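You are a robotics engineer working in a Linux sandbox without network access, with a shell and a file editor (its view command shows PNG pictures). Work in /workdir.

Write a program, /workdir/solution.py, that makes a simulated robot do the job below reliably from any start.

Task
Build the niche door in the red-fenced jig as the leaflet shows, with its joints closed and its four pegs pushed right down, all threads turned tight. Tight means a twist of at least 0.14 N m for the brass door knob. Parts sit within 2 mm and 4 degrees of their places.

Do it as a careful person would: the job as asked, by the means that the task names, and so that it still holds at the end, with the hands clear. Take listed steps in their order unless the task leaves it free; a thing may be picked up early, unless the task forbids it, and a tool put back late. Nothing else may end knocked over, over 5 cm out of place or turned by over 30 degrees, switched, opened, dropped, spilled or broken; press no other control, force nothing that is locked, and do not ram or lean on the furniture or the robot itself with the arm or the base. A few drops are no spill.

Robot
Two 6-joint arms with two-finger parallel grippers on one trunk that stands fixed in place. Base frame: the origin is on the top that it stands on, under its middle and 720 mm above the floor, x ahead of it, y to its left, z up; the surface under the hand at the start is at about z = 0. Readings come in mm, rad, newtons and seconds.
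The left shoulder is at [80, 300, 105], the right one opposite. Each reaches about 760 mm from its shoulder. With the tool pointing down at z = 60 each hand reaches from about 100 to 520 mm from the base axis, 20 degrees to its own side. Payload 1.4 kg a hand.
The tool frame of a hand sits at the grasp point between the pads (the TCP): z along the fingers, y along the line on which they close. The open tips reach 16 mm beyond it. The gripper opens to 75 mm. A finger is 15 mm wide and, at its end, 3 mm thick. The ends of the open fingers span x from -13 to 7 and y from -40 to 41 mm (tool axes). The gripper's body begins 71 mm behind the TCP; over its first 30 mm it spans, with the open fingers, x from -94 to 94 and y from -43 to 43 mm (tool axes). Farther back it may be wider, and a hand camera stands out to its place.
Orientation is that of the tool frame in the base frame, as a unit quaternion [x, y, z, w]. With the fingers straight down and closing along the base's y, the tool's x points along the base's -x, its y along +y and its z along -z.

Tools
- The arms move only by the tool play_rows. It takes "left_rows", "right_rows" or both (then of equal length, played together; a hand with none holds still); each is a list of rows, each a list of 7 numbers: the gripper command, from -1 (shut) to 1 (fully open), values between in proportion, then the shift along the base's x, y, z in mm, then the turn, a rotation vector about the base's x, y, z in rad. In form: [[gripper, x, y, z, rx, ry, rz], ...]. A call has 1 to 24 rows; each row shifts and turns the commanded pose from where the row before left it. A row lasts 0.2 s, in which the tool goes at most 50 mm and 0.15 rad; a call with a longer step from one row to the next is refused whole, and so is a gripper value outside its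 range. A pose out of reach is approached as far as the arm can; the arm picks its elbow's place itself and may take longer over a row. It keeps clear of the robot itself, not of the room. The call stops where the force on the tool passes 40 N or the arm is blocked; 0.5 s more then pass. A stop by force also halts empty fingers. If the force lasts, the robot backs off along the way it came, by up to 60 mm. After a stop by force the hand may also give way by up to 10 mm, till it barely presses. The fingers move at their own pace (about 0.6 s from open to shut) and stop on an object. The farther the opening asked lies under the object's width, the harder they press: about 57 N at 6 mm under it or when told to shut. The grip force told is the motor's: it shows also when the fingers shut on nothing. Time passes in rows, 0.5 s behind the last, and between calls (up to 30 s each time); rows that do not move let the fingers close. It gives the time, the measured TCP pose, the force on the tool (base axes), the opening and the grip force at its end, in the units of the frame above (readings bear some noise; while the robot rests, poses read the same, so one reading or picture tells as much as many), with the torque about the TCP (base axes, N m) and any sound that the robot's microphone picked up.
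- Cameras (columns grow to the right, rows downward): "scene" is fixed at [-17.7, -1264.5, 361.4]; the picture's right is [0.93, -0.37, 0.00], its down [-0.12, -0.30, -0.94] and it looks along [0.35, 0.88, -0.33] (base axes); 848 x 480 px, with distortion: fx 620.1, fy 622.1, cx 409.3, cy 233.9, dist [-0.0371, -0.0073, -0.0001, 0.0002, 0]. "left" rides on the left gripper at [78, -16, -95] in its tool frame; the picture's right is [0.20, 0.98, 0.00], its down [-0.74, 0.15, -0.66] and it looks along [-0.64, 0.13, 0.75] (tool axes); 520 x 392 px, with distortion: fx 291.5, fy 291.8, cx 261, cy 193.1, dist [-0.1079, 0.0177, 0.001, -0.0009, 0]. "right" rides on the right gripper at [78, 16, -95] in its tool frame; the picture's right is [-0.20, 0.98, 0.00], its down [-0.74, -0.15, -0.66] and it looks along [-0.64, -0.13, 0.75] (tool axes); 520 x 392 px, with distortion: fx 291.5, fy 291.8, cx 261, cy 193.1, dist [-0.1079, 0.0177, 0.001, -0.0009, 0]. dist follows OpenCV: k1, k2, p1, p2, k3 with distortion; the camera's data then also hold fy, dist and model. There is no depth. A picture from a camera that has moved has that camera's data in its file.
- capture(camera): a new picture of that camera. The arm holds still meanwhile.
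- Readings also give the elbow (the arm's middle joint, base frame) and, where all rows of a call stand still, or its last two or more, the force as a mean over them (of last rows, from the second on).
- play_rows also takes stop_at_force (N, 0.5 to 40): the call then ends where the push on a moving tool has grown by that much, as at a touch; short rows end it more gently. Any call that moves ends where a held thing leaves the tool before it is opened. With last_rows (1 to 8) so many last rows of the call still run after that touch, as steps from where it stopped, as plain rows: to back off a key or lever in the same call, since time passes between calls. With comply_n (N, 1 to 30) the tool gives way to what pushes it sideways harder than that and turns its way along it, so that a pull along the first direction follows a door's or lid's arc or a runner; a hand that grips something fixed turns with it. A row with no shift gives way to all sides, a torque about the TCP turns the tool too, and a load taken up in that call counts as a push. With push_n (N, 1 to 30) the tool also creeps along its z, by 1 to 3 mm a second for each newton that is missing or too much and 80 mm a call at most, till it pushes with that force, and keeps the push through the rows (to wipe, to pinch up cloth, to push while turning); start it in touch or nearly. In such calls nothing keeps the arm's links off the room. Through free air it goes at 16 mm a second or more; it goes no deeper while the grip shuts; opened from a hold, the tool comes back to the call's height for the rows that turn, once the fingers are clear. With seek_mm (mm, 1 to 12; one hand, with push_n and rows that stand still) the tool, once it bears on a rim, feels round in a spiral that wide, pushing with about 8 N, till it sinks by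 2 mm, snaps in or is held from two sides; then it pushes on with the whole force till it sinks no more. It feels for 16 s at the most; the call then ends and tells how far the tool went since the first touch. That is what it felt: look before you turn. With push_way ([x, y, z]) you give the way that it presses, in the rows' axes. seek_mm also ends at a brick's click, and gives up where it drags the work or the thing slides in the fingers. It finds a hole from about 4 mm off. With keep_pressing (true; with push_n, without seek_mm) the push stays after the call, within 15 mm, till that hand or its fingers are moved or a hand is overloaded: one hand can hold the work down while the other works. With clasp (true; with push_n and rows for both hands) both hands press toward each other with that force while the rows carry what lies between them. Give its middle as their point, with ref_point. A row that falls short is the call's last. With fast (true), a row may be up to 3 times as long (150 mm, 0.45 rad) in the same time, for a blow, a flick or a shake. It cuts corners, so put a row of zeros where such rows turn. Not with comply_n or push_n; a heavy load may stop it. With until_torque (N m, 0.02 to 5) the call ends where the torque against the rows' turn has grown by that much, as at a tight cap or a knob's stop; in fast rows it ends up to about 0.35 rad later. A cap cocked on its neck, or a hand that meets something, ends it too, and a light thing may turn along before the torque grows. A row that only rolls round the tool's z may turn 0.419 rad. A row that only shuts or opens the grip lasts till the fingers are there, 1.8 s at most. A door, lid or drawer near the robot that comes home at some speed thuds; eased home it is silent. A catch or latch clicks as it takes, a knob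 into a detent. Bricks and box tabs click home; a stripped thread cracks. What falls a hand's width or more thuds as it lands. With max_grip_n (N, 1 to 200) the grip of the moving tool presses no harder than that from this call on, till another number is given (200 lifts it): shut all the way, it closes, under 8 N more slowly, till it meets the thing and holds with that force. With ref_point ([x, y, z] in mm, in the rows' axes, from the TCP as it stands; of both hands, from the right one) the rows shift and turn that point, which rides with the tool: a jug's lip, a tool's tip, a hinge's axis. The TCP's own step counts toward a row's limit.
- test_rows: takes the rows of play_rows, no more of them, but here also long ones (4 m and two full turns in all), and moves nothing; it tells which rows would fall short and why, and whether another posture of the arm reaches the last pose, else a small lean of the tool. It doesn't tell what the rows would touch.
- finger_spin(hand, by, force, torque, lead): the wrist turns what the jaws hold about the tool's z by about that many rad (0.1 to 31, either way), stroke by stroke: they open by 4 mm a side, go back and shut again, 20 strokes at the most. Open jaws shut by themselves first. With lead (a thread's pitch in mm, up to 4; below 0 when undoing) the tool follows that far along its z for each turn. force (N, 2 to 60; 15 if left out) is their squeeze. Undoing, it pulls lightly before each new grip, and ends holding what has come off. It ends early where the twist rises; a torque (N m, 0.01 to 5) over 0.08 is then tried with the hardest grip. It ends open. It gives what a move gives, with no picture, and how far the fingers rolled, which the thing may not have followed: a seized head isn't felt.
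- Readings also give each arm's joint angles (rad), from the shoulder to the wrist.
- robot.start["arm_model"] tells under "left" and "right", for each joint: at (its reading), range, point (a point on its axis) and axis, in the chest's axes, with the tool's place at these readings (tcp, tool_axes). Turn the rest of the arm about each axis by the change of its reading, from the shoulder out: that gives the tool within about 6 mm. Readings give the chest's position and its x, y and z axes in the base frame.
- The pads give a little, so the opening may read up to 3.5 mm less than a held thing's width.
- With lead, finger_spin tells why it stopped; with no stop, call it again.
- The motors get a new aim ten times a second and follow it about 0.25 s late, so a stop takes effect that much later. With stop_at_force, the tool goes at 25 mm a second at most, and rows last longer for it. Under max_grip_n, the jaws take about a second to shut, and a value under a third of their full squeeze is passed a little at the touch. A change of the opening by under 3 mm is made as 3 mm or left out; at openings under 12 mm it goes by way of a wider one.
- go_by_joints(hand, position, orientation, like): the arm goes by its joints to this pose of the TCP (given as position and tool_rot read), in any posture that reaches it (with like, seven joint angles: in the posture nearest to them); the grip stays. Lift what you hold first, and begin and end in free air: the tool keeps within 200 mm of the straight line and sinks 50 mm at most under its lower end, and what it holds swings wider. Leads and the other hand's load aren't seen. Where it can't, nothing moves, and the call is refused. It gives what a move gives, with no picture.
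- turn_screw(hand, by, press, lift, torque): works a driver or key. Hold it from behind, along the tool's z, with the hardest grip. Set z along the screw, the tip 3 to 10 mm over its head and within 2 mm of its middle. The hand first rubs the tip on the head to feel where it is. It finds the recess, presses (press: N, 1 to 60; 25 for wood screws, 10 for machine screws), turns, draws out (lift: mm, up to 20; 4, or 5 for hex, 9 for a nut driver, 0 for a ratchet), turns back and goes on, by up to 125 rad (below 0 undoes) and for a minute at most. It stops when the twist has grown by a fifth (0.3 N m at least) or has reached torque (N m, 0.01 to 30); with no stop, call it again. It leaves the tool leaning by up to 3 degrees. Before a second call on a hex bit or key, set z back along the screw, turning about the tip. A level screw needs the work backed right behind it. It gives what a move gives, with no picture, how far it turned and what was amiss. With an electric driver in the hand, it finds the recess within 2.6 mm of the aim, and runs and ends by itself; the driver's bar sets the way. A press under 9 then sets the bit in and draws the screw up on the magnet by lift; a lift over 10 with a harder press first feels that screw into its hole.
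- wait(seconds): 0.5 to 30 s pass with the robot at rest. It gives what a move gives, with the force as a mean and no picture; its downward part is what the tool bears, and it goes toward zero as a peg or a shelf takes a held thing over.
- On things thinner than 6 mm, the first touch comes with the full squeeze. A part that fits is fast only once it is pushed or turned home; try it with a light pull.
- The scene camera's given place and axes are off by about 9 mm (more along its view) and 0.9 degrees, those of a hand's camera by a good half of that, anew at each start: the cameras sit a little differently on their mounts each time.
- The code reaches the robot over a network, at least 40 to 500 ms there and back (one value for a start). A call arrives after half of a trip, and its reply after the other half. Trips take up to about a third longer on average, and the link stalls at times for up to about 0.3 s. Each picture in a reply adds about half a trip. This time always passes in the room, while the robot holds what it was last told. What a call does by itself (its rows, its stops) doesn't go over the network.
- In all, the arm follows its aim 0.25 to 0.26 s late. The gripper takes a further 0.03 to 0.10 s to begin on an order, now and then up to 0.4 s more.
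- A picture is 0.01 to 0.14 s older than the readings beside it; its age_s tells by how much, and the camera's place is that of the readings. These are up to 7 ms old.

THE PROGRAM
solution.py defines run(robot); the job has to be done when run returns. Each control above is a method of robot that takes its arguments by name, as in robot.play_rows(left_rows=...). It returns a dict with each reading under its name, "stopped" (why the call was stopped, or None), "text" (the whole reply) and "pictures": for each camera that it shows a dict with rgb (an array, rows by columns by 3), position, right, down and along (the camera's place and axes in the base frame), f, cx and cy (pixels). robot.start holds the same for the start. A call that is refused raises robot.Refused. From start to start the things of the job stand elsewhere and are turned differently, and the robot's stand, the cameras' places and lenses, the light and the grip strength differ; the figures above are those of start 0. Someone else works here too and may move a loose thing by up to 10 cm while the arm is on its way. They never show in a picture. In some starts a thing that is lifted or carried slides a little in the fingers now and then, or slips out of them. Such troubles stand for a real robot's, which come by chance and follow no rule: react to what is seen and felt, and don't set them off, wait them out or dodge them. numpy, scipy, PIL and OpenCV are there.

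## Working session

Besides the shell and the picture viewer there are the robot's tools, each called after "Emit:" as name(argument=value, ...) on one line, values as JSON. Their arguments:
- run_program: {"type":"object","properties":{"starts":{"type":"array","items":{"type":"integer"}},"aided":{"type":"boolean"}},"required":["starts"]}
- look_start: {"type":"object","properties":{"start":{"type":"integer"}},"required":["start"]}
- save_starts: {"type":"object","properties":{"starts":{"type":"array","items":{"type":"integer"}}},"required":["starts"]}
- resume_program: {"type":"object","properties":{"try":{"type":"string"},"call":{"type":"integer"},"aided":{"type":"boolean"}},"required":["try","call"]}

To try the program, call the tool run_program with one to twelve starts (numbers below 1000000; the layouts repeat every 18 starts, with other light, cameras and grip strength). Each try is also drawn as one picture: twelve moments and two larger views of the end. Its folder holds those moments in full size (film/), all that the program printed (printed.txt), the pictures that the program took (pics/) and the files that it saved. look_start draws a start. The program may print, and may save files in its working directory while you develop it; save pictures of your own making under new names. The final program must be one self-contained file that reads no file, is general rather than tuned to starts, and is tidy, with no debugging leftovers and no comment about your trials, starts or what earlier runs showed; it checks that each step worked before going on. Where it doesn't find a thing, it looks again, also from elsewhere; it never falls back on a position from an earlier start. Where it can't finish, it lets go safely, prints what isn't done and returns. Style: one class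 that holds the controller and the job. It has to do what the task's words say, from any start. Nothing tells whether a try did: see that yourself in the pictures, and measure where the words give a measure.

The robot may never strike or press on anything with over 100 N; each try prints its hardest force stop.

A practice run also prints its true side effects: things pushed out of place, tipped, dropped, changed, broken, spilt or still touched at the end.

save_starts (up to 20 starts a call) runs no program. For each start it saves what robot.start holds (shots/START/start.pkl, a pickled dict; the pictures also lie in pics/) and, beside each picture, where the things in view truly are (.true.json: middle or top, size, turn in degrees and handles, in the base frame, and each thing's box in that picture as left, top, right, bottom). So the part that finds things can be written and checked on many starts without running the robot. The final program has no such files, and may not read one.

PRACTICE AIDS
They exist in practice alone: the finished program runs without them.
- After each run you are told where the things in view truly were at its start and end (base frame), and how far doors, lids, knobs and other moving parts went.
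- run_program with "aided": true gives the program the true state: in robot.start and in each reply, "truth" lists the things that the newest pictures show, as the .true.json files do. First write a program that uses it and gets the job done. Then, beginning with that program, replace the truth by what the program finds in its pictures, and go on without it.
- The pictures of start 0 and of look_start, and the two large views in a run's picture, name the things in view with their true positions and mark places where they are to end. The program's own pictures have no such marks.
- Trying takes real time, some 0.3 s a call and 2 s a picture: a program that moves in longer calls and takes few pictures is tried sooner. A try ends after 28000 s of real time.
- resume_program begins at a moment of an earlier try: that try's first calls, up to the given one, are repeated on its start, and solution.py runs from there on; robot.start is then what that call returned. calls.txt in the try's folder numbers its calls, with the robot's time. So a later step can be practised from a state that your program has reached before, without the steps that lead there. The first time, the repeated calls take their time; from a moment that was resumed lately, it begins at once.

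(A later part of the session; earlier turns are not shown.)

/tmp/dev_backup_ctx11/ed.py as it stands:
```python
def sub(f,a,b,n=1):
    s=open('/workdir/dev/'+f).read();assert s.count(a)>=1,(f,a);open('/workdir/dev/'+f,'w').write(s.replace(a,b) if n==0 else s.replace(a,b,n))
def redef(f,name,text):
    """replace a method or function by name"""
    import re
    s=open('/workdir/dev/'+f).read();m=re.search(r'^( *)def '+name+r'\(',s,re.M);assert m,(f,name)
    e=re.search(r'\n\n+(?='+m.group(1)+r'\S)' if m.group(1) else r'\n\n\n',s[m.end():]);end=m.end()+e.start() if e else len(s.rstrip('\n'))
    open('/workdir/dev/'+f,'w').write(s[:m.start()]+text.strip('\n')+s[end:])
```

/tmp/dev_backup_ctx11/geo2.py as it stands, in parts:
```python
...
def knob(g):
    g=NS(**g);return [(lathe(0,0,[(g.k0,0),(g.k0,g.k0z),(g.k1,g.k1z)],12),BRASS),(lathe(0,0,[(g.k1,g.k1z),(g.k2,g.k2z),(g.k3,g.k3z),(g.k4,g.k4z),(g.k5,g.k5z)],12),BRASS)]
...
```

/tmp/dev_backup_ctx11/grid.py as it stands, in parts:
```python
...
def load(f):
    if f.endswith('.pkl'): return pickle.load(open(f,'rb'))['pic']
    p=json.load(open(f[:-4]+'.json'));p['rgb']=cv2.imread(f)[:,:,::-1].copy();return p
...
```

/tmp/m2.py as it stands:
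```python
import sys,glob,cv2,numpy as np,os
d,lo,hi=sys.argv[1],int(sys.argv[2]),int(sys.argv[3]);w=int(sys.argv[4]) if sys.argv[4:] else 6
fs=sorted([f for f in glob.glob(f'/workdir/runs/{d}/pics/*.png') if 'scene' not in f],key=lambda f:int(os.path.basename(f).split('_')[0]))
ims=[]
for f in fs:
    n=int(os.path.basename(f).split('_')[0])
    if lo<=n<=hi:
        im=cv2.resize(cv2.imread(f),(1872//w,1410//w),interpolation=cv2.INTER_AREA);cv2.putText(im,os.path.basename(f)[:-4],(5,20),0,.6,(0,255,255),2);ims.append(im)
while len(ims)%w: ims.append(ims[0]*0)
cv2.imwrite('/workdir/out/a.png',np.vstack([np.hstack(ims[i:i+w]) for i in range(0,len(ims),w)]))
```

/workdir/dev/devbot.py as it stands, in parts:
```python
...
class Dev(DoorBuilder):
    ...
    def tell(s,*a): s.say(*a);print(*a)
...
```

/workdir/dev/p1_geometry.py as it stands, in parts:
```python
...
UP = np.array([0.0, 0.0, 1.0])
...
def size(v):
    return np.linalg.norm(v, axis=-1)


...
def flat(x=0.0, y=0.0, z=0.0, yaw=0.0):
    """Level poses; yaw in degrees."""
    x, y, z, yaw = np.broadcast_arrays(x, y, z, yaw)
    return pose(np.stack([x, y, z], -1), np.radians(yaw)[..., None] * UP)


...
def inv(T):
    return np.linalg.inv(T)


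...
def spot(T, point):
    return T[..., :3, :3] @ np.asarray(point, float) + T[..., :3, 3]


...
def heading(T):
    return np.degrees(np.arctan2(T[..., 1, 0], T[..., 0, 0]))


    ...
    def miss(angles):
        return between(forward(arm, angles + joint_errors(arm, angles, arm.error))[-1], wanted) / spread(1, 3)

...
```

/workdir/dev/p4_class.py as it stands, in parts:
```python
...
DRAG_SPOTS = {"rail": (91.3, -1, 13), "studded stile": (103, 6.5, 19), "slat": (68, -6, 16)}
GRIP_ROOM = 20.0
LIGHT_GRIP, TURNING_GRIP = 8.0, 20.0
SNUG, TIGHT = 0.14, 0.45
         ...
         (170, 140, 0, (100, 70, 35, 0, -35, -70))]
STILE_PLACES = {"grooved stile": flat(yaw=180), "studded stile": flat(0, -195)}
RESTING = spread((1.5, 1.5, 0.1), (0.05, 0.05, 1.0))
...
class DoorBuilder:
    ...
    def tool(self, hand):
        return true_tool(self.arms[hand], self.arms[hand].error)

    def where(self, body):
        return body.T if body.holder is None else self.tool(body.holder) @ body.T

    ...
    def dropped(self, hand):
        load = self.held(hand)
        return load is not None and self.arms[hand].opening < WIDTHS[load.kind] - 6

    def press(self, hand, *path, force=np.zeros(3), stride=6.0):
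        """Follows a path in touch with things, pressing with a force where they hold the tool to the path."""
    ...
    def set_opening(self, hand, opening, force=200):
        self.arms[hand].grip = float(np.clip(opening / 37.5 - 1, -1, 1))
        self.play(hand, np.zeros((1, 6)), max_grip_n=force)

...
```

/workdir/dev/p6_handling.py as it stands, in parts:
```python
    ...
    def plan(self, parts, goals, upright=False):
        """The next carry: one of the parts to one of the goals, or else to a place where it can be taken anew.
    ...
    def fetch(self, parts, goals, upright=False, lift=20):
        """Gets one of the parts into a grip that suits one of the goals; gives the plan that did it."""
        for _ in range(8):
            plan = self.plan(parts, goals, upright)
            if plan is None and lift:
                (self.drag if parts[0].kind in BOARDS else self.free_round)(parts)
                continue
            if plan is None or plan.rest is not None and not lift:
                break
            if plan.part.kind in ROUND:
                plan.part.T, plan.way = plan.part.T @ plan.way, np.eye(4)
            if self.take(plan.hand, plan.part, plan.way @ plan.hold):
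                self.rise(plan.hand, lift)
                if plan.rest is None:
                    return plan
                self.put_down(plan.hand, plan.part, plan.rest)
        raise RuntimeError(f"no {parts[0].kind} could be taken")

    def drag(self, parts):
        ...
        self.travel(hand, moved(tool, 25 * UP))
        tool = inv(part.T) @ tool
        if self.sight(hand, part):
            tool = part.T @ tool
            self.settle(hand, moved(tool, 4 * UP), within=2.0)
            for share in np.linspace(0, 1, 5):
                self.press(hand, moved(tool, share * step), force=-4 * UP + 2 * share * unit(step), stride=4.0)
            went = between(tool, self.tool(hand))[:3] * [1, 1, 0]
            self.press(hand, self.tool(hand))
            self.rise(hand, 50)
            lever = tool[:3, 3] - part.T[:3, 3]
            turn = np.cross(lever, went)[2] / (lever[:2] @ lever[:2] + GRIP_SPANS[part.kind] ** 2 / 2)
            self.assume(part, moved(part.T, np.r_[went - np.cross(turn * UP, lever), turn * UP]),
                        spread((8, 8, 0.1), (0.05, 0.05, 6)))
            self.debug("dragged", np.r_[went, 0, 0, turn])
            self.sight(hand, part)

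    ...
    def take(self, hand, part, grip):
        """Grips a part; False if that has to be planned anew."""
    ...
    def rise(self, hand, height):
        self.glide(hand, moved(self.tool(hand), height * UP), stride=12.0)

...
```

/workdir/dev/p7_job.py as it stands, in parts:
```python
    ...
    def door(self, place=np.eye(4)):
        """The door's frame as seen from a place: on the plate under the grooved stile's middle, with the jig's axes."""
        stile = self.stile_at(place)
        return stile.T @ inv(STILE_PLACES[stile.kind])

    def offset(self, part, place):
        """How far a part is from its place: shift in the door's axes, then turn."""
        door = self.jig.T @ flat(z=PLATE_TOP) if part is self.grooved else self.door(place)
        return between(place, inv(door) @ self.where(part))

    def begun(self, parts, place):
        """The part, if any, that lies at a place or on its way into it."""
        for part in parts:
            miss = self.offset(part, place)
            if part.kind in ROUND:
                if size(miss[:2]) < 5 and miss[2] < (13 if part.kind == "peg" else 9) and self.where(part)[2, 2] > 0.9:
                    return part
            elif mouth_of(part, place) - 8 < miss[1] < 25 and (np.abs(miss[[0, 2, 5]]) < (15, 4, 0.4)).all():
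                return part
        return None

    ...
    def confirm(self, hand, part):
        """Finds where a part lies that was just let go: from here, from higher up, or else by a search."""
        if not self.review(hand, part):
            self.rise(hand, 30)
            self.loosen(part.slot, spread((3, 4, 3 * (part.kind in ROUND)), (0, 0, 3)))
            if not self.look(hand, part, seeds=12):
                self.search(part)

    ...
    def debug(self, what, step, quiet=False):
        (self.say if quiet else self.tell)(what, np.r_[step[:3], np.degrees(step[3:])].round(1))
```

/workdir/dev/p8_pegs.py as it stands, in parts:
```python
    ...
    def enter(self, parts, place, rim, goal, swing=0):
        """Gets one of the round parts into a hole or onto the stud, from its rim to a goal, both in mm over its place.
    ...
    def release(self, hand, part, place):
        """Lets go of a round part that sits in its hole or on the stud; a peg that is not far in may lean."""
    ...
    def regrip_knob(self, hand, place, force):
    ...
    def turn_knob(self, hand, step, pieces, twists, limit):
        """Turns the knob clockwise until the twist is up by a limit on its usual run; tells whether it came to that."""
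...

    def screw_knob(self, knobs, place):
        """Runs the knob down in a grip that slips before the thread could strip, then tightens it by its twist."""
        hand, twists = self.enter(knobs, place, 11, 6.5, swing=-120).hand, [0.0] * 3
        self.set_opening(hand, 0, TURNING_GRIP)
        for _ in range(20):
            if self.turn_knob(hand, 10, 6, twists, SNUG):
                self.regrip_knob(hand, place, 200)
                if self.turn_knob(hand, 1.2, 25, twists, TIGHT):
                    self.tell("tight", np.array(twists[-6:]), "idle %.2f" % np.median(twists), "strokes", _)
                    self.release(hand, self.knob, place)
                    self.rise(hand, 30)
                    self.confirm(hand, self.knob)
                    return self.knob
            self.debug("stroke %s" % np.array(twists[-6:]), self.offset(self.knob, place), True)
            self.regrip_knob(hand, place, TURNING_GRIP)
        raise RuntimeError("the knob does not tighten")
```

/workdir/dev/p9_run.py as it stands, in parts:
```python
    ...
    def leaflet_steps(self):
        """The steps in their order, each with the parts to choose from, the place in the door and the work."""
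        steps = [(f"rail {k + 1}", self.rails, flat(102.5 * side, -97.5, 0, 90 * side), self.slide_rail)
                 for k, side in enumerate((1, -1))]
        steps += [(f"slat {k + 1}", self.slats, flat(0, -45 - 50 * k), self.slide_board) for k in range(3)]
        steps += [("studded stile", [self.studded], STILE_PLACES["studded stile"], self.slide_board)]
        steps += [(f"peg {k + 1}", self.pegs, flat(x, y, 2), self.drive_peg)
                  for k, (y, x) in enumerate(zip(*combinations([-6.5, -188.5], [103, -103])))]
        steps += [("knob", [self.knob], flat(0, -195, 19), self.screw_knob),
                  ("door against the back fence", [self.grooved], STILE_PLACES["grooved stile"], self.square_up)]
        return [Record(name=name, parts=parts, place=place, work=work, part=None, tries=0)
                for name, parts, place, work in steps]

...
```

View /workdir/out/a.png

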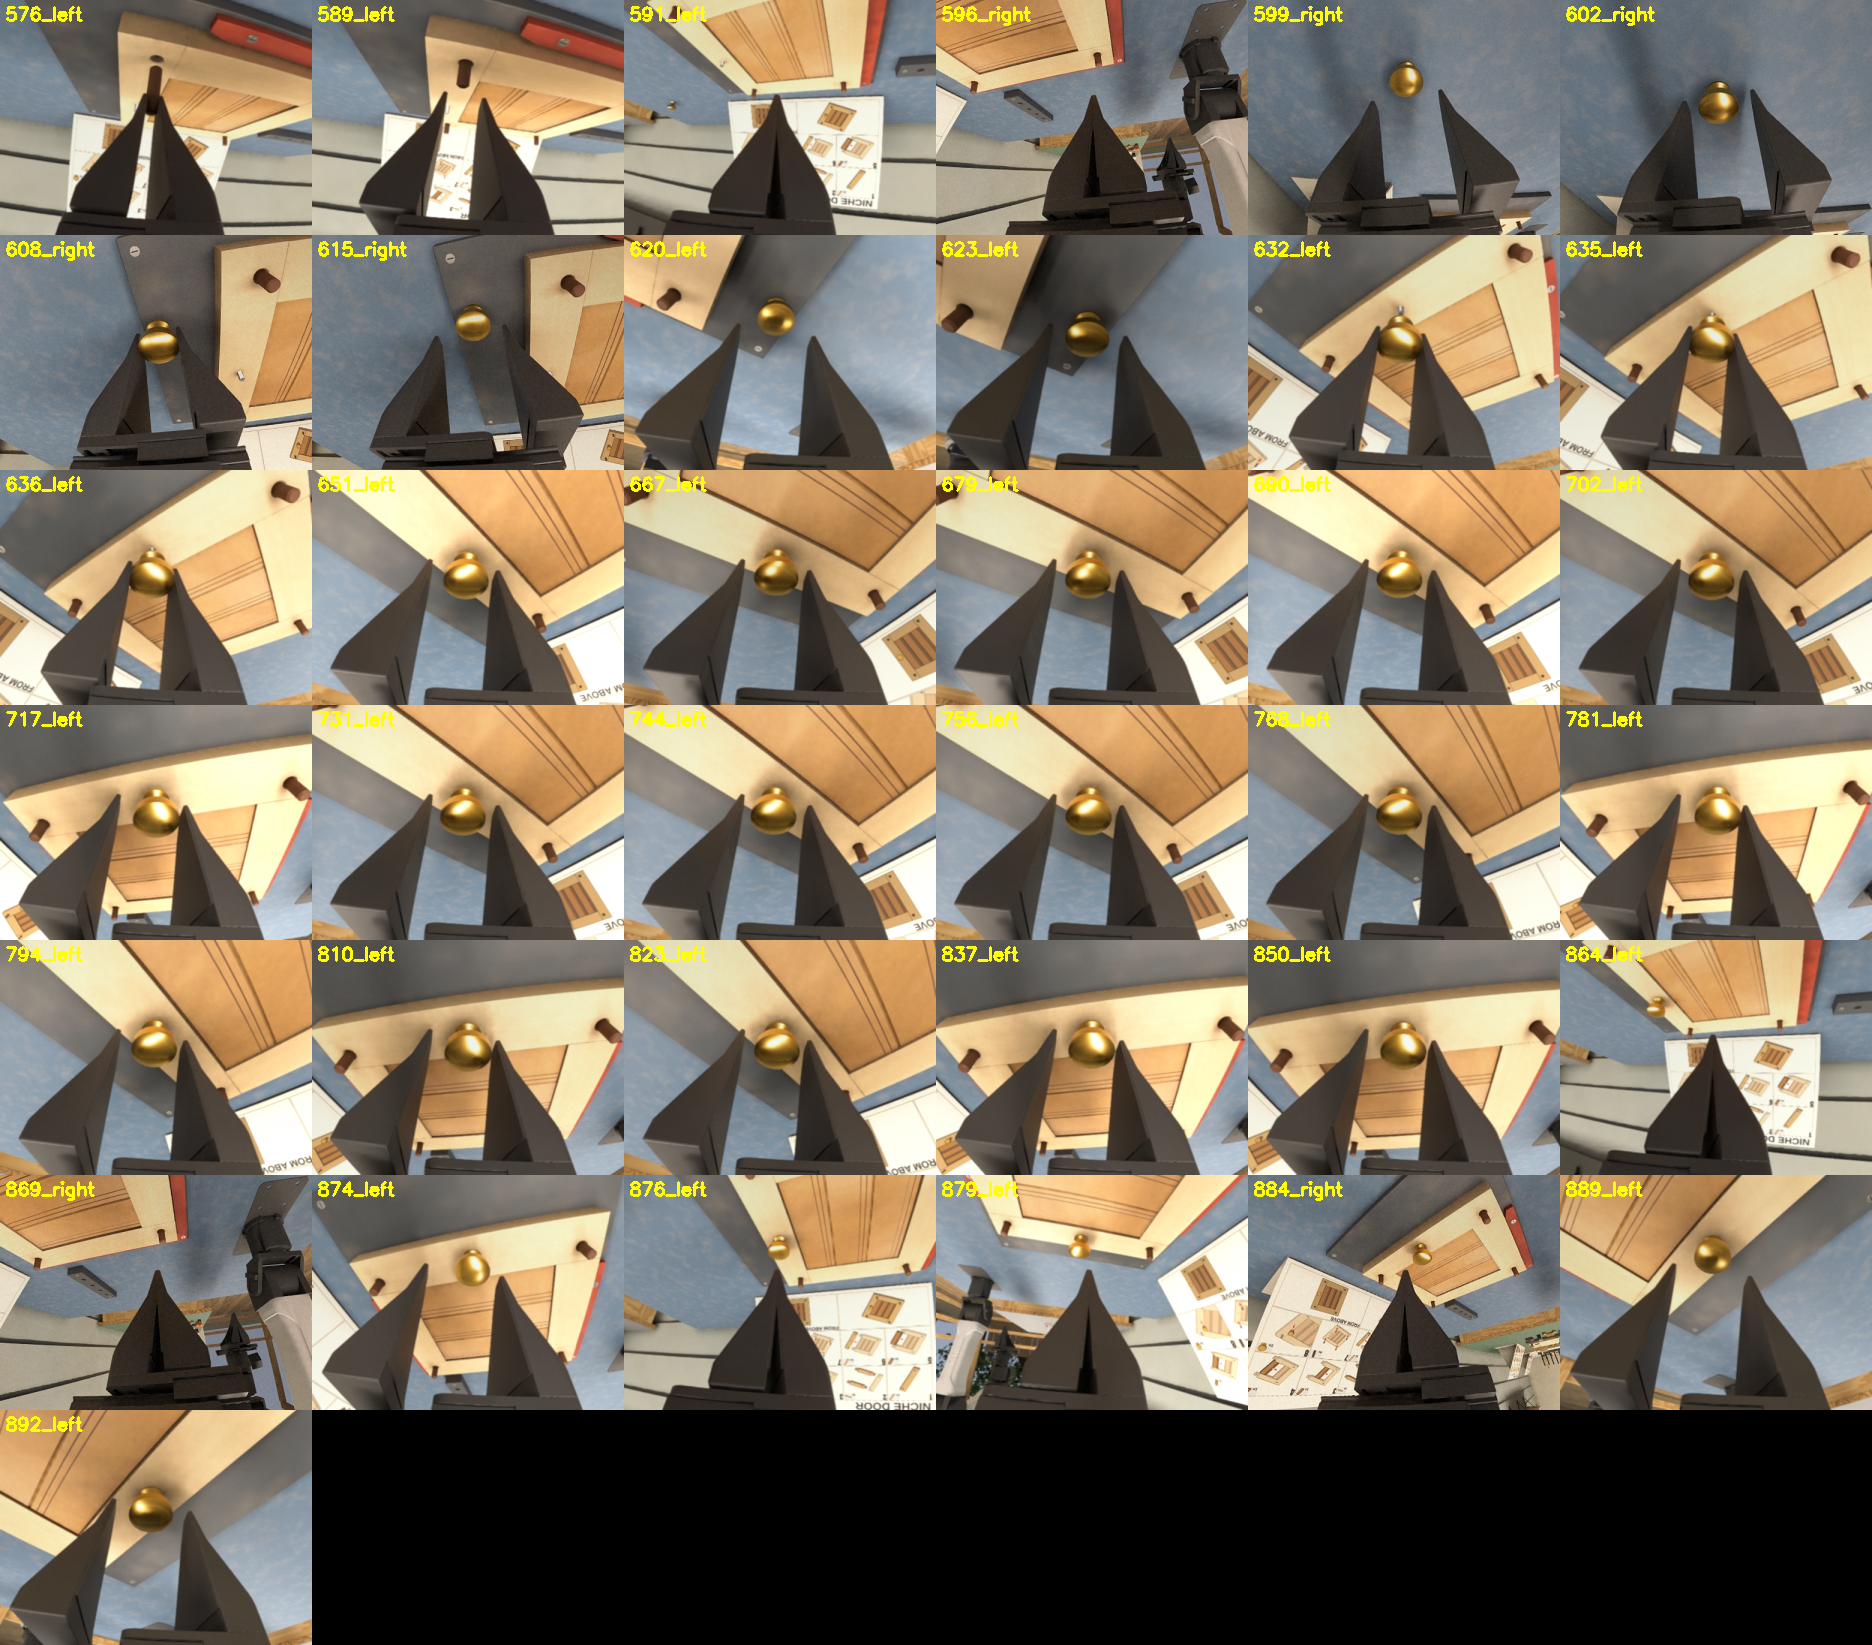

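```bash
cd /workdir; python /tmp/m2.py 042_start61 886 960 4; python - <<'EOF'
import glob,os,json,numpy as np
fs=sorted(glob.glob('/workdir/runs/042_start61/pics/*_[lr]*.json'),key=lambda f:int(os.path.basename(f).split('_')[0]))
for f in fs:
    n=int(os.path.basename(f).split('_')[0])
    if 630<n<945:
        d=json.load(open(f));R=np.array([d['right'],d['down'],d['along']]).T
        s=1 if 'left' in f else -1
        M=np.array([(0.2027*s,0.9792,0),(-0.7375,0.153*s,-0.6576),(-0.6435,0.133*s,0.7534)]).T
        Rt=R@M.T;p=np.array(d['position'])-Rt@[77.6,-16.3*s,-94.3]
        print(os.path.basename(f),p.round(1),'yaw',np.degrees(np.arctan2(-Rt[1,0],-Rt[0,0])).round(),'z',Rt[:,2].round(2))
EOF
sed -n 810,885p runs/042_start61/calls.txt | awk '{printf "%s:%s:%s ",$1,$2,substr($4,1,1)}'
```

```text
632_left.json [344.5  46.7  91.5] yaw 44.0 z [-0.07  0.06 -1.  ]
635_left.json [344.6  48.1  75.2] yaw 45.0 z [-0.06  0.05 -1.  ]
636_left.json [344.6  48.1  75.2] yaw 45.0 z [-0.06  0.05 -1.  ]
651_left.json [347.3  49.4  67.6] yaw -55.0 z [-0.06  0.06 -1.  ]
667_left.json [349.1  50.3  70. ] yaw -75.0 z [-0.04  0.06 -1.  ]
679_left.json [349.2  50.   66.2] yaw -75.0 z [-0.05  0.06 -1.  ]
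690_left.json [349.7  49.8  66.7] yaw -64.0 z [-0.05  0.06 -1.  ]
702_left.json [349.6  50.2  64.5] yaw -63.0 z [-0.04  0.07 -1.  ]
717_left.json [348.3  46.1  56.2] yaw 67.0 z [-0.07  0.06 -1.  ]
731_left.json [349.5  50.8  64.6] yaw -63.0 z [-0.05  0.06 -1.  ]
744_left.json [350.1  51.   64.4] yaw -63.0 z [-0.05  0.06 -1.  ]
756_left.json [349.4  49.3  62.9] yaw -62.0 z [-0.05  0.06 -1.  ]
768_left.json [349.8  49.7  63.4] yaw -51.0 z [-0.05  0.06 -1.  ]
781_left.json [350.   47.1  55.8] yaw 69.0 z [-0.06  0.06 -1.  ]
794_left.json [348.8  47.7  64.4] yaw -51.0 z [-0.05  0.05 -1.  ]
810_left.json [348.7  47.4  53.5] yaw 70.0 z [-0.06  0.06 -1.  ]
823_left.json [348.5  49.   62.2] yaw -51.0 z [-0.06  0.05 -1.  ]
837_left.json [348.9  48.4  54.7] yaw 70.0 z [-0.07  0.06 -1.  ]
850_left.json [347.9  46.6  54.5] yaw 70.0 z [-0.06  0.05 -1.  ]
864_left.json [257.1 193.  159.3] yaw -30.0 z [ 0.38 -0.2  -0.9 ]
869_right.json [230.4 146.7 154.2] yaw 86.0 z [ 0.03  0.53 -0.85]
874_left.json [348.6  36.4  89.4] yaw 65.0 z [-0.05  0.   -1.  ]
876_left.json [272.2  83.5 159.1] yaw -31.0 z [ 0.25 -0.1  -0.96]
879_left.json [348.4 151.6 143.1] yaw -88.0 z [-0.05 -0.46 -0.89]
884_right.json [294.  -54.7 167. ] yaw 56.0 z [ 0.21  0.31 -0.93]
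889_left.json [348.2  48.9  93. ] yaw -150.0 z [-0.04  0.06 -1.  ]
892_left.json [349.2  48.4  63.2] yaw -150.0 z [-0.04  0.06 -1.  ]
898_left.json [355.   55.1  78.2] yaw 59.0 z [-0.04  0.09 -0.99]
903_left.json [343.8  47.6  74.6] yaw 60.0 z [-0.07  0.03 -1.  ]
908_left.json [344.1  45.8  74.1] yaw 60.0 z [-0.07  0.02 -1.  ]
929_left.json [304.6 -13.9  66.5] yaw -149.0 z [-0.11  0.12 -0.99]
939_left.json [255.1 193.4 157.4] yaw -30.0 z [ 0.38 -0.2  -0.9 ]
941_left.json [279.6 239.3 153.8] yaw -1.0 z [ 0.26  0.04 -0.96]
943_left.json [300.7 303.4 141.4] yaw -58.0 z [ 0.18 -0.42 -0.89]
810:1470.7:p 811:1475.6:p 812:1475.8:c 813:1484.6:p 814:1489.5:p 815:1495.4:p 816:1498.7:p 817:1498.8:c 818:1506.5:p 819:1506.7:c 820:1510.9:p 821:1511.1:c 822:1516.7:p 823:1519.0:p 824:1524.5:p 825:1528.2:p 826:1528.4:c 827:1548.2:p 828:1551.9:p 829:1557.8:p 830:1561.7:p 831:1561.8:c 832:1563.1:p 833:1564.4:p 834:1564.6:c 835:1565.8:p 836:1566.9:p 837:1568.0:p 838:1573.7:p 839:1576.9:p 840:1577.1:c 841:1580.7:p 842:1581.7:p 843:1582.5:p 844:1583.4:p 845:1583.6:c 846:1585.2:p 847:1586.1:p 848:1587.0:p 849:1587.8:p 850:1588.0:c 851:1589.5:p 852:1590.6:p 853:1591.5:p 854:1592.4:p 855:1593.5:p 856:1594.6:p 857:1595.9:p 858:1597.0:p 859:1598.2:p 860:1599.3:p 861:1600.2:p 862:1602.6:p 863:1604.9:p 864:1607.2:p 865:1608.3:p 866:1609.4:p 867:1610.9:p 868:1612.0:p 869:1616.2:p 870:1616.4:c 871:1620.8:p 872:1621.7:p 873:1624.2:p 874:1625.1:p 875:1626.2:p 876:1628.1:p 877:1629.4:p 878:1631.1:p 879:1635.4:p 880:1635.6:c 881:1646.1:p 882:1646.2:c 883:1655.9:p 884:1656.0:c 885:1669.0:p 
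```

View /workdir/out/a.png

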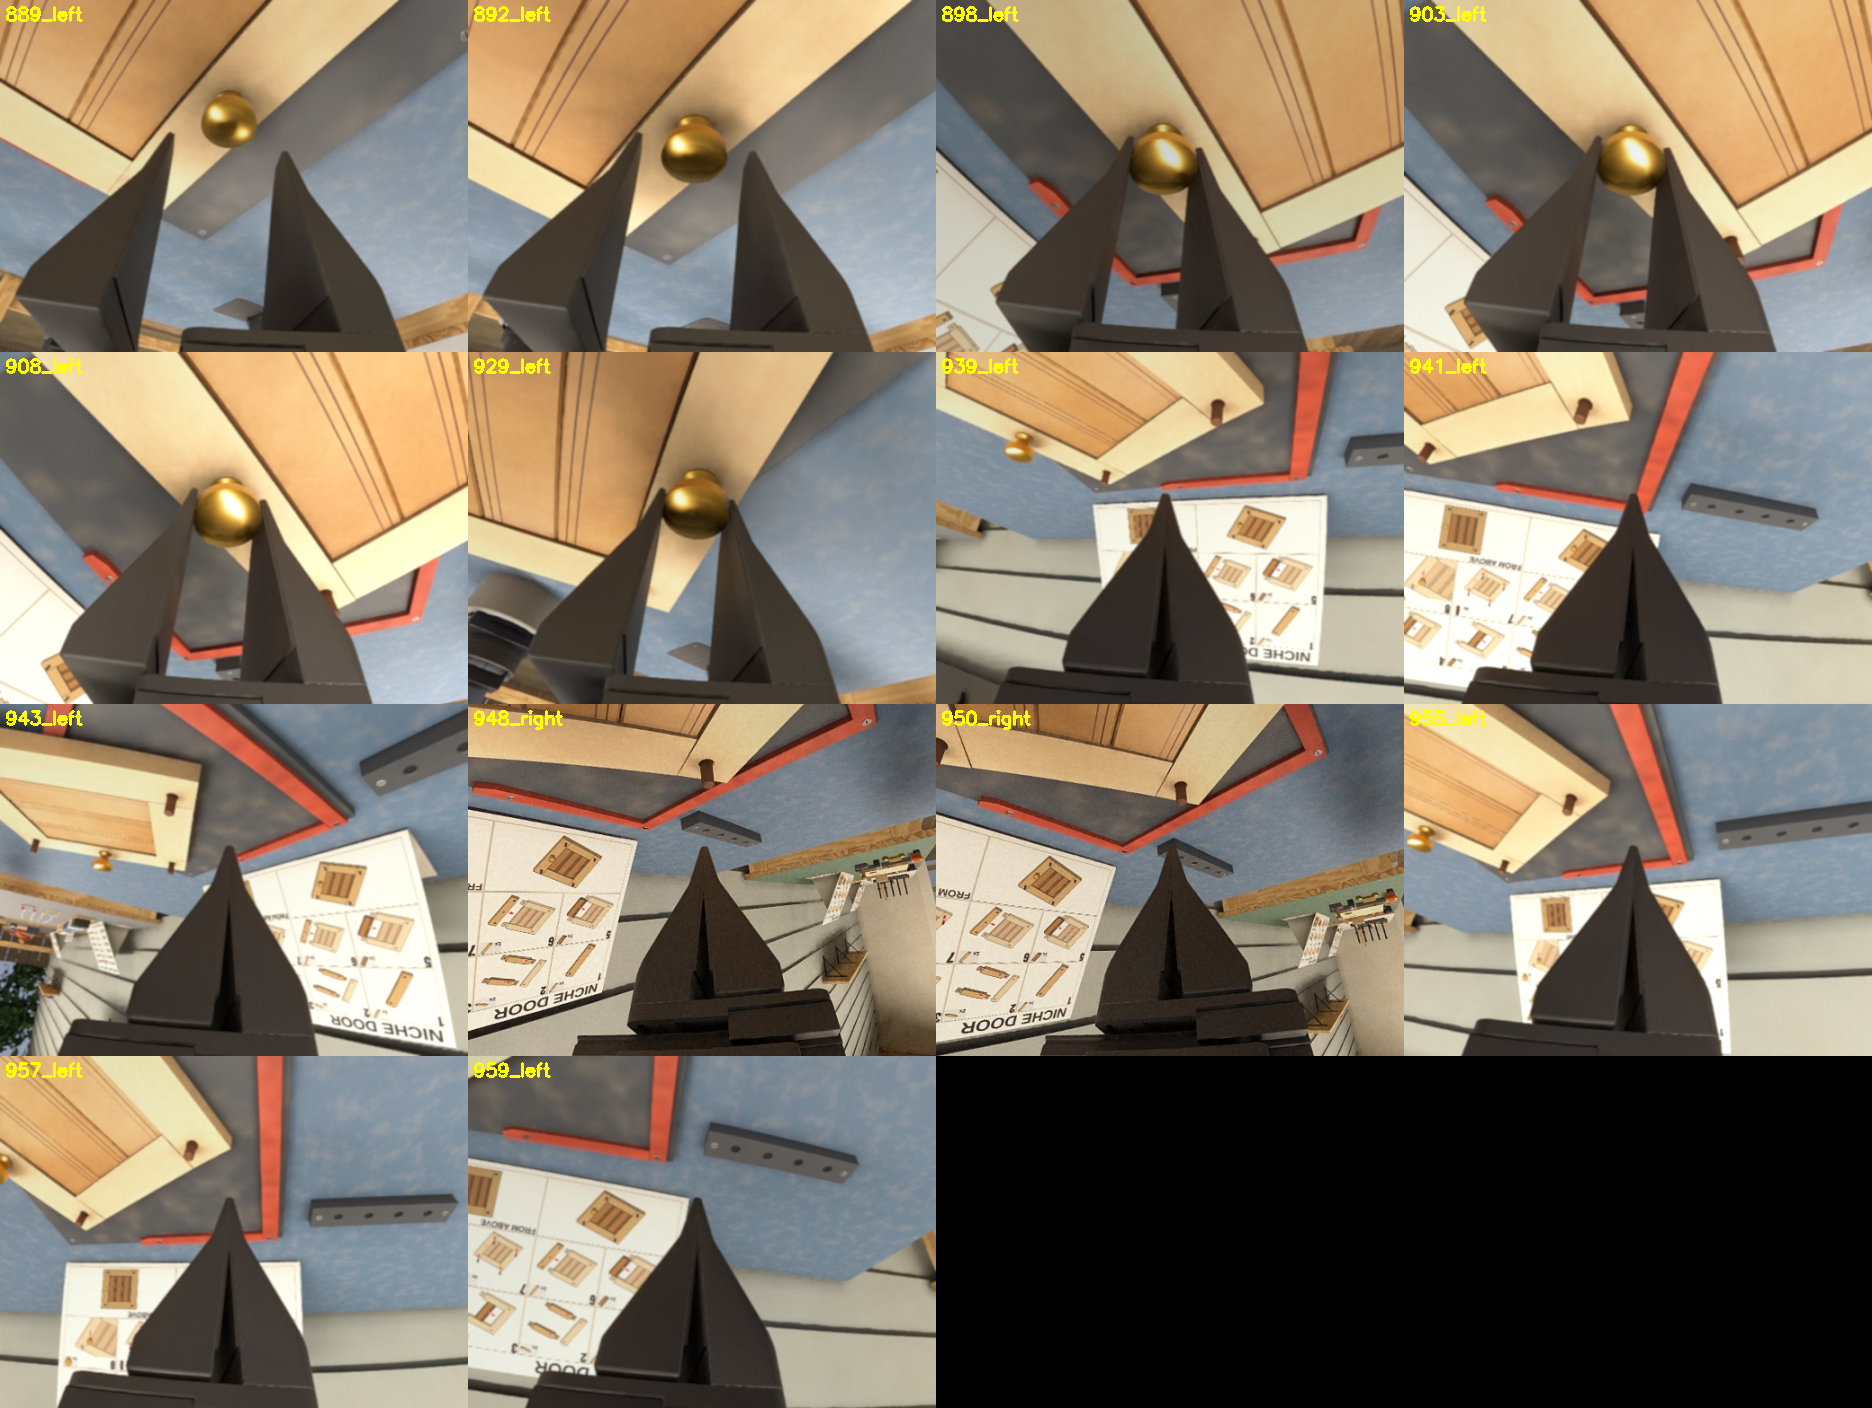

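```bash
cd /workdir; cat dev/p1_geometry.py | sed -n 100,223p
```

```text
def spread(shift, turn):
    """Six standard deviations from mm and degrees."""
    return np.r_[np.broadcast_to(shift, 3), np.radians(np.broadcast_to(turn, 3))]


def combinations(*values):
    return [v.ravel() for v in np.meshgrid(*values, indexing="ij")]


def among(record, records):
    return any(record is other for other in records)


# ---------------------------------------------------------------- arms

JOINTS = [0, 1, 3, 4, 5, 6]
# An arm's errors: joint offsets, joint flex per N m, base shift and tilt, and the slack of the present posture.
ERROR_MEAN = np.r_[np.zeros(6), 0, 1e-3, 7e-4, 0.0115, 0.005, 0, np.zeros(12)]
SLACK = spread(0.5, 0.14)
STIFFNESS = np.array([80e3, 80e3, 80e3, 11e3, 11e3, 10e3])
ERROR_SPREAD = np.r_[np.radians([0.7, 0.9, 0.9, 2.2, 1.2, 2.2]), 0, 3e-4, 5e-4, 2e-3, 2e-3, 0,
                     spread((9, 4, 3), 0.7), SLACK]


def arm_geometry(model, chest):
    points = carry(chest, np.array(model["point"])[JOINTS])
    axes = unit(np.array(model["axis"])[JOINTS]) @ chest[:3, :3].T
    tool = chest @ frame(model["tcp"], model["tool_axes"])
    wrist = points[5] + axes[5] * ((points[4] - points[5]) @ axes[5])
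    arm = Record(at=np.array(model["at"])[JOINTS], limits=np.array(model["range"])[JOINTS], points=points, axes=axes,
                 tool=tool, wrist=spot(inv(tool), wrist), shoulder=size((points[1] - points[0])[:2]),
                 links=size(np.diff([*points[1:4], wrist], axis=0)), base=points[0] * [1, 1, 0],
                 masses=[(1, points[1:3].mean(0), 1.4), (2, points[2:4].mean(0), 1.0), (3, points[3:5].mean(0), 0.45),
                         (4, points[5], 0.4), (5, spot(tool, (-44, 0, -90)), 0.7)])
    arm.zero = link_angles(arm, tool)
    arm.signs = np.sign(link_angles(arm, forward(arm, arm.at + 0.05)[-1]) - arm.zero)
    arm.limits[2, 0] = arm.at[2] - arm.zero[2] + 0.3
    return arm


def forward(arm, q):
    """How each of the six links has moved at joint angles q, followed by the tool's pose."""
    chain, T = [], np.eye(4)
    for i in range(6):
        turn = pose(turn=(q[..., i, None] - arm.at[i]) * arm.axes[i])
        turn[..., :3, 3] = arm.points[i] - turn[..., :3, :3] @ arm.points[i]
        T = T @ turn
        chain.append(T)
    return chain + [T @ arm.tool]


def link_angles(arm, T):
    """Closed-form posture for tool poses, elbow up; the elbow is straight where they are out of reach."""
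    wrist = spot(T, arm.wrist) - arm.base - arm.points[1, 2] * UP
    out = unit(wrist * [1, 1, 0])
    side, z = np.cross(UP, out), T[..., :3, 2]
    lean = np.arctan2((z * out).sum(-1), -z[..., 2])
    r = size(wrist[..., :2]) - arm.shoulder - arm.links[2] * np.sin(lean)
    h = wrist[..., 2] + arm.links[2] * np.cos(lean)
    a, b = arm.links[:2]
    elbow = np.arccos(np.clip((r * r + h * h - a * a - b * b) / (2 * a * b), -1, 1))
    upper = np.arctan2(r, h) - np.arctan2(b * np.sin(elbow), a + b * np.cos(elbow))
    back = unit(np.cross(side, z))
    roll = np.arctan2((T[..., :3, 1] * back).sum(-1), (T[..., :3, 0] * back).sum(-1))
    return np.stack([np.arctan2(out[..., 1], out[..., 0]), upper, elbow, np.pi - lean - upper - elbow,
                     np.arcsin(np.clip((z * side).sum(-1), -1, 1)), roll], -1)


def inverse(arm, T):
    return arm.at + arm.signs * (link_angles(arm, T) - arm.zero)


def joint_errors(arm, q, error):
    chain, torque = forward(arm, q), np.zeros(np.shape(q))
    for j in range(1, 5):
        for link, centre, mass in arm.masses[j - 1:]:
            lever = (spot(chain[link], centre) - spot(chain[j], arm.points[j])) / 1000
            torque[..., j] += (np.cross(lever, -9.81 * mass * UP) * (chain[j][..., :3, :3] @ arm.axes[j])).sum(-1)
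    return error[..., :6] + error[..., 6:12] * torque


def base_error(arm, error):
    return pose(arm.points[0] + error[..., 12:15], error[..., 15:18]) @ pose(-arm.points[0])


def true_tool(arm, error):
    """Where the tool really is at the arm's present readings."""
    bent = forward(arm, arm.q + joint_errors(arm, arm.q, error))[-1]
    T = moved(arm.read, between(forward(arm, arm.q)[-1], bent))
    return moved(base_error(arm, error) @ T, error[..., 18:])


def posture(arm, T):
    """The joint readings at which the tool really is at T."""
    q = inverse(arm, inv(base_error(arm, arm.error)) @ moved(T, -arm.error[18:]))
    return q - joint_errors(arm, q, arm.error)


def within_limits(arm, q, T):
    """The posture q for a tool pose T, or else the nearest that the joints allow: the tool tilts rather than shifts."""
    low, high = arm.limits.T + [[0.03], [-0.03]]
    if ((low < q) & (q < high)).all():
        return q
    wanted = inv(base_error(arm, arm.error)) @ moved(T, -arm.error[18:])

    def miss(angles):
        return between(forward(arm, angles + joint_errors(arm, angles, arm.error))[-1], wanted) / spread(1, 3)

    return least_squares(miss, np.clip(q, low + 0.01, high - 0.01), bounds=(low, high), max_nfev=20).x


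def strain(arm, q, force):
    """How far the soft joints must be commanded beyond q for the fingertips to press with a force."""
    tips = spot(forward(arm, q[:, None] + 1e-5 * np.eye(7, 6))[-1], (0, 0, 9))
    return (tips[:, :6] - tips[:, 6:]) / 1e-5 @ force / STIFFNESS


def leeway(arm, T):
    """How far, in rad, the joints stay from their limits with the tool at T."""
    q = inverse(arm, inv(base_error(arm, arm.error)) @ T) - arm.error[:6]
    return np.minimum(q - arm.limits[:, 0], arm.limits[:, 1] - q).min(-1)
```

```bash
cd /workdir; python /tmp/m2.py 042_start58 56 250 6; ls runs/042_start58/pics | grep png | sort -n | tail -3
```

```text
1434_left.png
1436_left.png
1441_right.png
```

View /workdir/out/a.png

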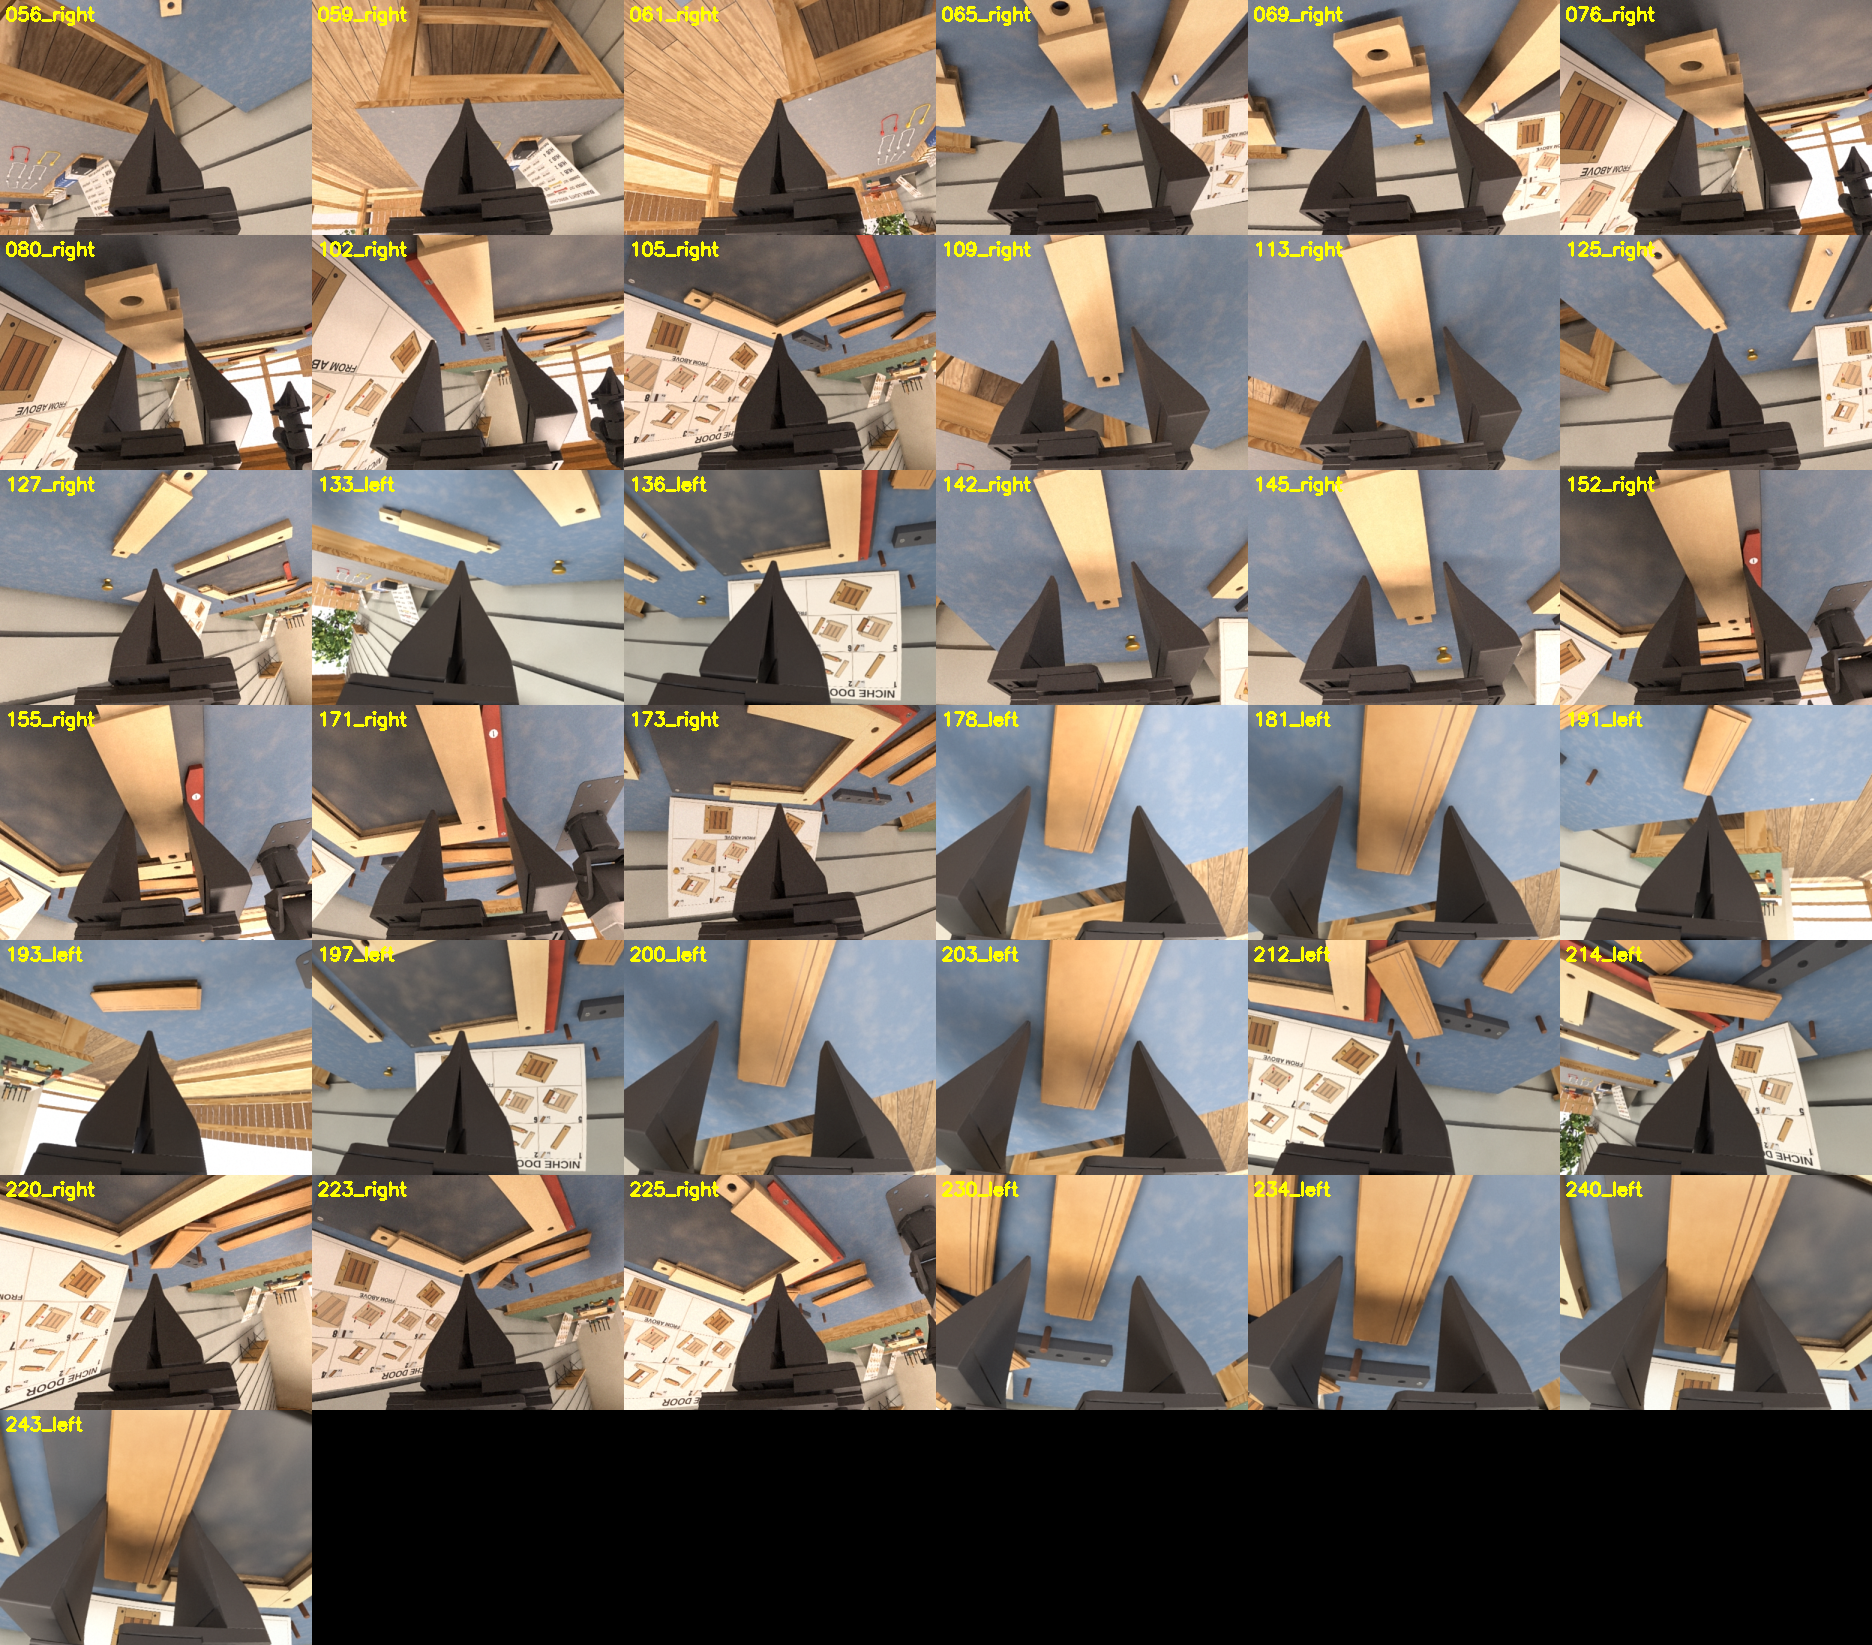

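```bash
cd /workdir/dev; cat > /tmp/e.py <<'EOF'
from ed import *
sub('p4_class.py','''STILE_PLACES = {''','''KNOB_PLACE = flat(0, -195, 19)
STILE_PLACES = {''')
sub('p9_run.py','''[self.knob], flat(0, -195, 19), self.screw_knob)''','''[self.knob], KNOB_PLACE, self.screw_knob)''')
sub('p7_job.py','''                if size(miss[:2]) < 5 and miss[2] < (13 if part.kind == "peg" else 9) and self.where(part)[2, 2] > 0.9:
''','''                aside, above = SEAT_BOUNDS[part.kind]
                if size(miss[:2]) < aside and miss[2] < above and self.where(part)[2, 2] > 0.9:
''')
sub('p4_class.py','''GRIP_ROOM = 20.0
''','''# How far beside and above its place a round part can only be in its hole or on the stud.
SEAT_BOUNDS = {"peg": (5.0, 13.0), "knob": (12.0, 9.0)}
GRIP_ROOM = 20.0
''')
sub('p6_handling.py','''            if self.take(plan.hand, plan.part, plan.way @ plan.hold):
                self.rise(plan.hand, lift)
''','''            if self.take(plan.hand, plan.part, plan.way @ plan.hold):
                if lift and plan.part is self.knob and self.begun(parts, KNOB_PLACE):
                    raise RuntimeError("the knob turns out to sit on the stud")
                self.rise(plan.hand, lift)
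''')
sub('p8_pegs.py','''        self.press(hand, self.tool(hand))
        T = inv(self.door(place)) @ self.where(part)
        lean = 5 if part.kind == "peg" and T[2, 3] > place[2, 3] + 4 else 0.05
        T = self.door(place) @ flat(*place[:2, 3], T[2, 3], heading(T))
''','''        if not self.dropped(hand):
            self.press(hand, self.tool(hand))
        T = inv(self.door(place)) @ self.where(part)
        above = np.clip(T[2, 3] - place[2, 3], -1.5, 17 if part.kind == "peg" else 7)
        lean = 5 if part.kind == "peg" and above > 4 else 0.05
        T = self.door(place) @ flat(*spot(place, above * UP), heading(T))
''')
redef('p8_pegs.py','screw_knob','''    def tighten(self, hand, place):
        """Runs the knob down in a grip that slips before the thread could strip, then tightens it by its twist."""
        twists = [0.0] * 3
        self.set_opening(hand, 0, TURNING_GRIP)
        for _ in range(24):
            if self.turn_knob(hand, 10, 6, twists, SNUG):
                self.regrip_knob(hand, place, 200)
                if self.turn_knob(hand, 1.2, 25, twists, TIGHT):
                    self.tell("tight", np.array(twists[-6:]), "idle %.2f" % np.median(twists), "strokes", _)
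                    return
            self.debug("stroke %s" % np.array(twists[-6:]), self.offset(self.knob, place), True)
            self.regrip_knob(hand, place, TURNING_GRIP)
        raise RuntimeError("the knob does not tighten")

    def screw_knob(self, knobs, place):
        """Sets the knob on the stud and tightens it. It stays on the stud even if the fingers slide off."""
        hand = self.enter(knobs, place, 11, 6.5, swing=-120).hand
        try:
            self.tighten(hand, place)
        finally:
            if self.knob.holder:
                self.release(hand, self.knob, place)
        self.rise(hand, 30)
        self.confirm(hand, self.knob)
        return self.knob
''')
EOF
PYTHONPATH=. python /tmp/e.py; tail -32 p8_pegs.py; ./build.sh; cd ..; ls runs/*/cp_knob.pkl | tail -12; grep -H "checkpoint knob " runs/03[0-9]*/log.txt | tail -12; sed -n 1,100p dev/p1_geometry.py | grep -n -A6 "^def spot\|^def flat"
```

```text
        for piece in np.array_split(path, min(pieces, len(path))):
            self.press(hand, *piece, force=-1.5 * UP)
            twists.append(self.arms[hand].torque[2])
            if twists[-1] > min(np.median(twists), 0.15) + limit:
                return True
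        return False

    def tighten(self, hand, place):
        """Runs the knob down in a grip that slips before the thread could strip, then tightens it by its twist."""
        twists = [0.0] * 3
        self.set_opening(hand, 0, TURNING_GRIP)
        for _ in range(24):
            if self.turn_knob(hand, 10, 6, twists, SNUG):
                self.regrip_knob(hand, place, 200)
                if self.turn_knob(hand, 1.2, 25, twists, TIGHT):
                    self.tell("tight", np.array(twists[-6:]), "idle %.2f" % np.median(twists), "strokes", _)
                    return
            self.debug("stroke %s" % np.array(twists[-6:]), self.offset(self.knob, place), True)
            self.regrip_knob(hand, place, TURNING_GRIP)
        raise RuntimeError("the knob does not tighten")

    def screw_knob(self, knobs, place):
        """Sets the knob on the stud and tightens it. It stays on the stud even if the fingers slide off."""
        hand = self.enter(knobs, place, 11, 6.5, swing=-120).hand
        try:
            self.tighten(hand, place)
        finally:
            if self.knob.holder:
                self.release(hand, self.knob, place)
        self.rise(hand, 30)
        self.confirm(hand, self.knob)
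        return self.knob
runs/036_start40/cp_knob.pkl
runs/036_start46/cp_knob.pkl
runs/036_start48/cp_knob.pkl
runs/036_start49/cp_knob.pkl
runs/036_start53/cp_knob.pkl
runs/038_start57/cp_knob.pkl
runs/039_start57/cp_knob.pkl
runs/040_start57/cp_knob.pkl
runs/041_start37/cp_knob.pkl
runs/041_start39/cp_knob.pkl
runs/041_start44/cp_knob.pkl
runs/041_start51/cp_knob.pkl
runs/034_start39/log.txt:checkpoint knob call 640
runs/034_start42/log.txt:checkpoint knob call 699
runs/034_start45/log.txt:checkpoint knob call 622
runs/035_start53/log.txt:checkpoint knob call 1134
runs/036_start38/log.txt:checkpoint knob call 558
runs/036_start40/log.txt:checkpoint knob call 660
runs/036_start46/log.txt:checkpoint knob call 616
runs/036_start48/log.txt:checkpoint knob call 737
runs/036_start49/log.txt:checkpoint knob call 587
runs/036_start53/log.txt:checkpoint knob call 662
runs/038_start57/log.txt:checkpoint knob call 707
runs/039_start57/log.txt:checkpoint knob call 711
44:def flat(x=0.0, y=0.0, z=0.0, yaw=0.0):
45-    """Level poses; yaw in degrees."""
46-    x, y, z, yaw = np.broadcast_arrays(x, y, z, yaw)
47-    return pose(np.stack([x, y, z], -1), np.radians(yaw)[..., None] * UP)
48-
49-
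50-def about(axis, degrees):
--
67:def spot(T, point):
68-    return T[..., :3, :3] @ np.asarray(point, float) + T[..., :3, 3]
69-
70-
71-def moved(T, step):
72-    """T shifted by step[:3] and turned about its own origin by step[3:], in base axes."""
73-    step = np.asarray(step, float)
```

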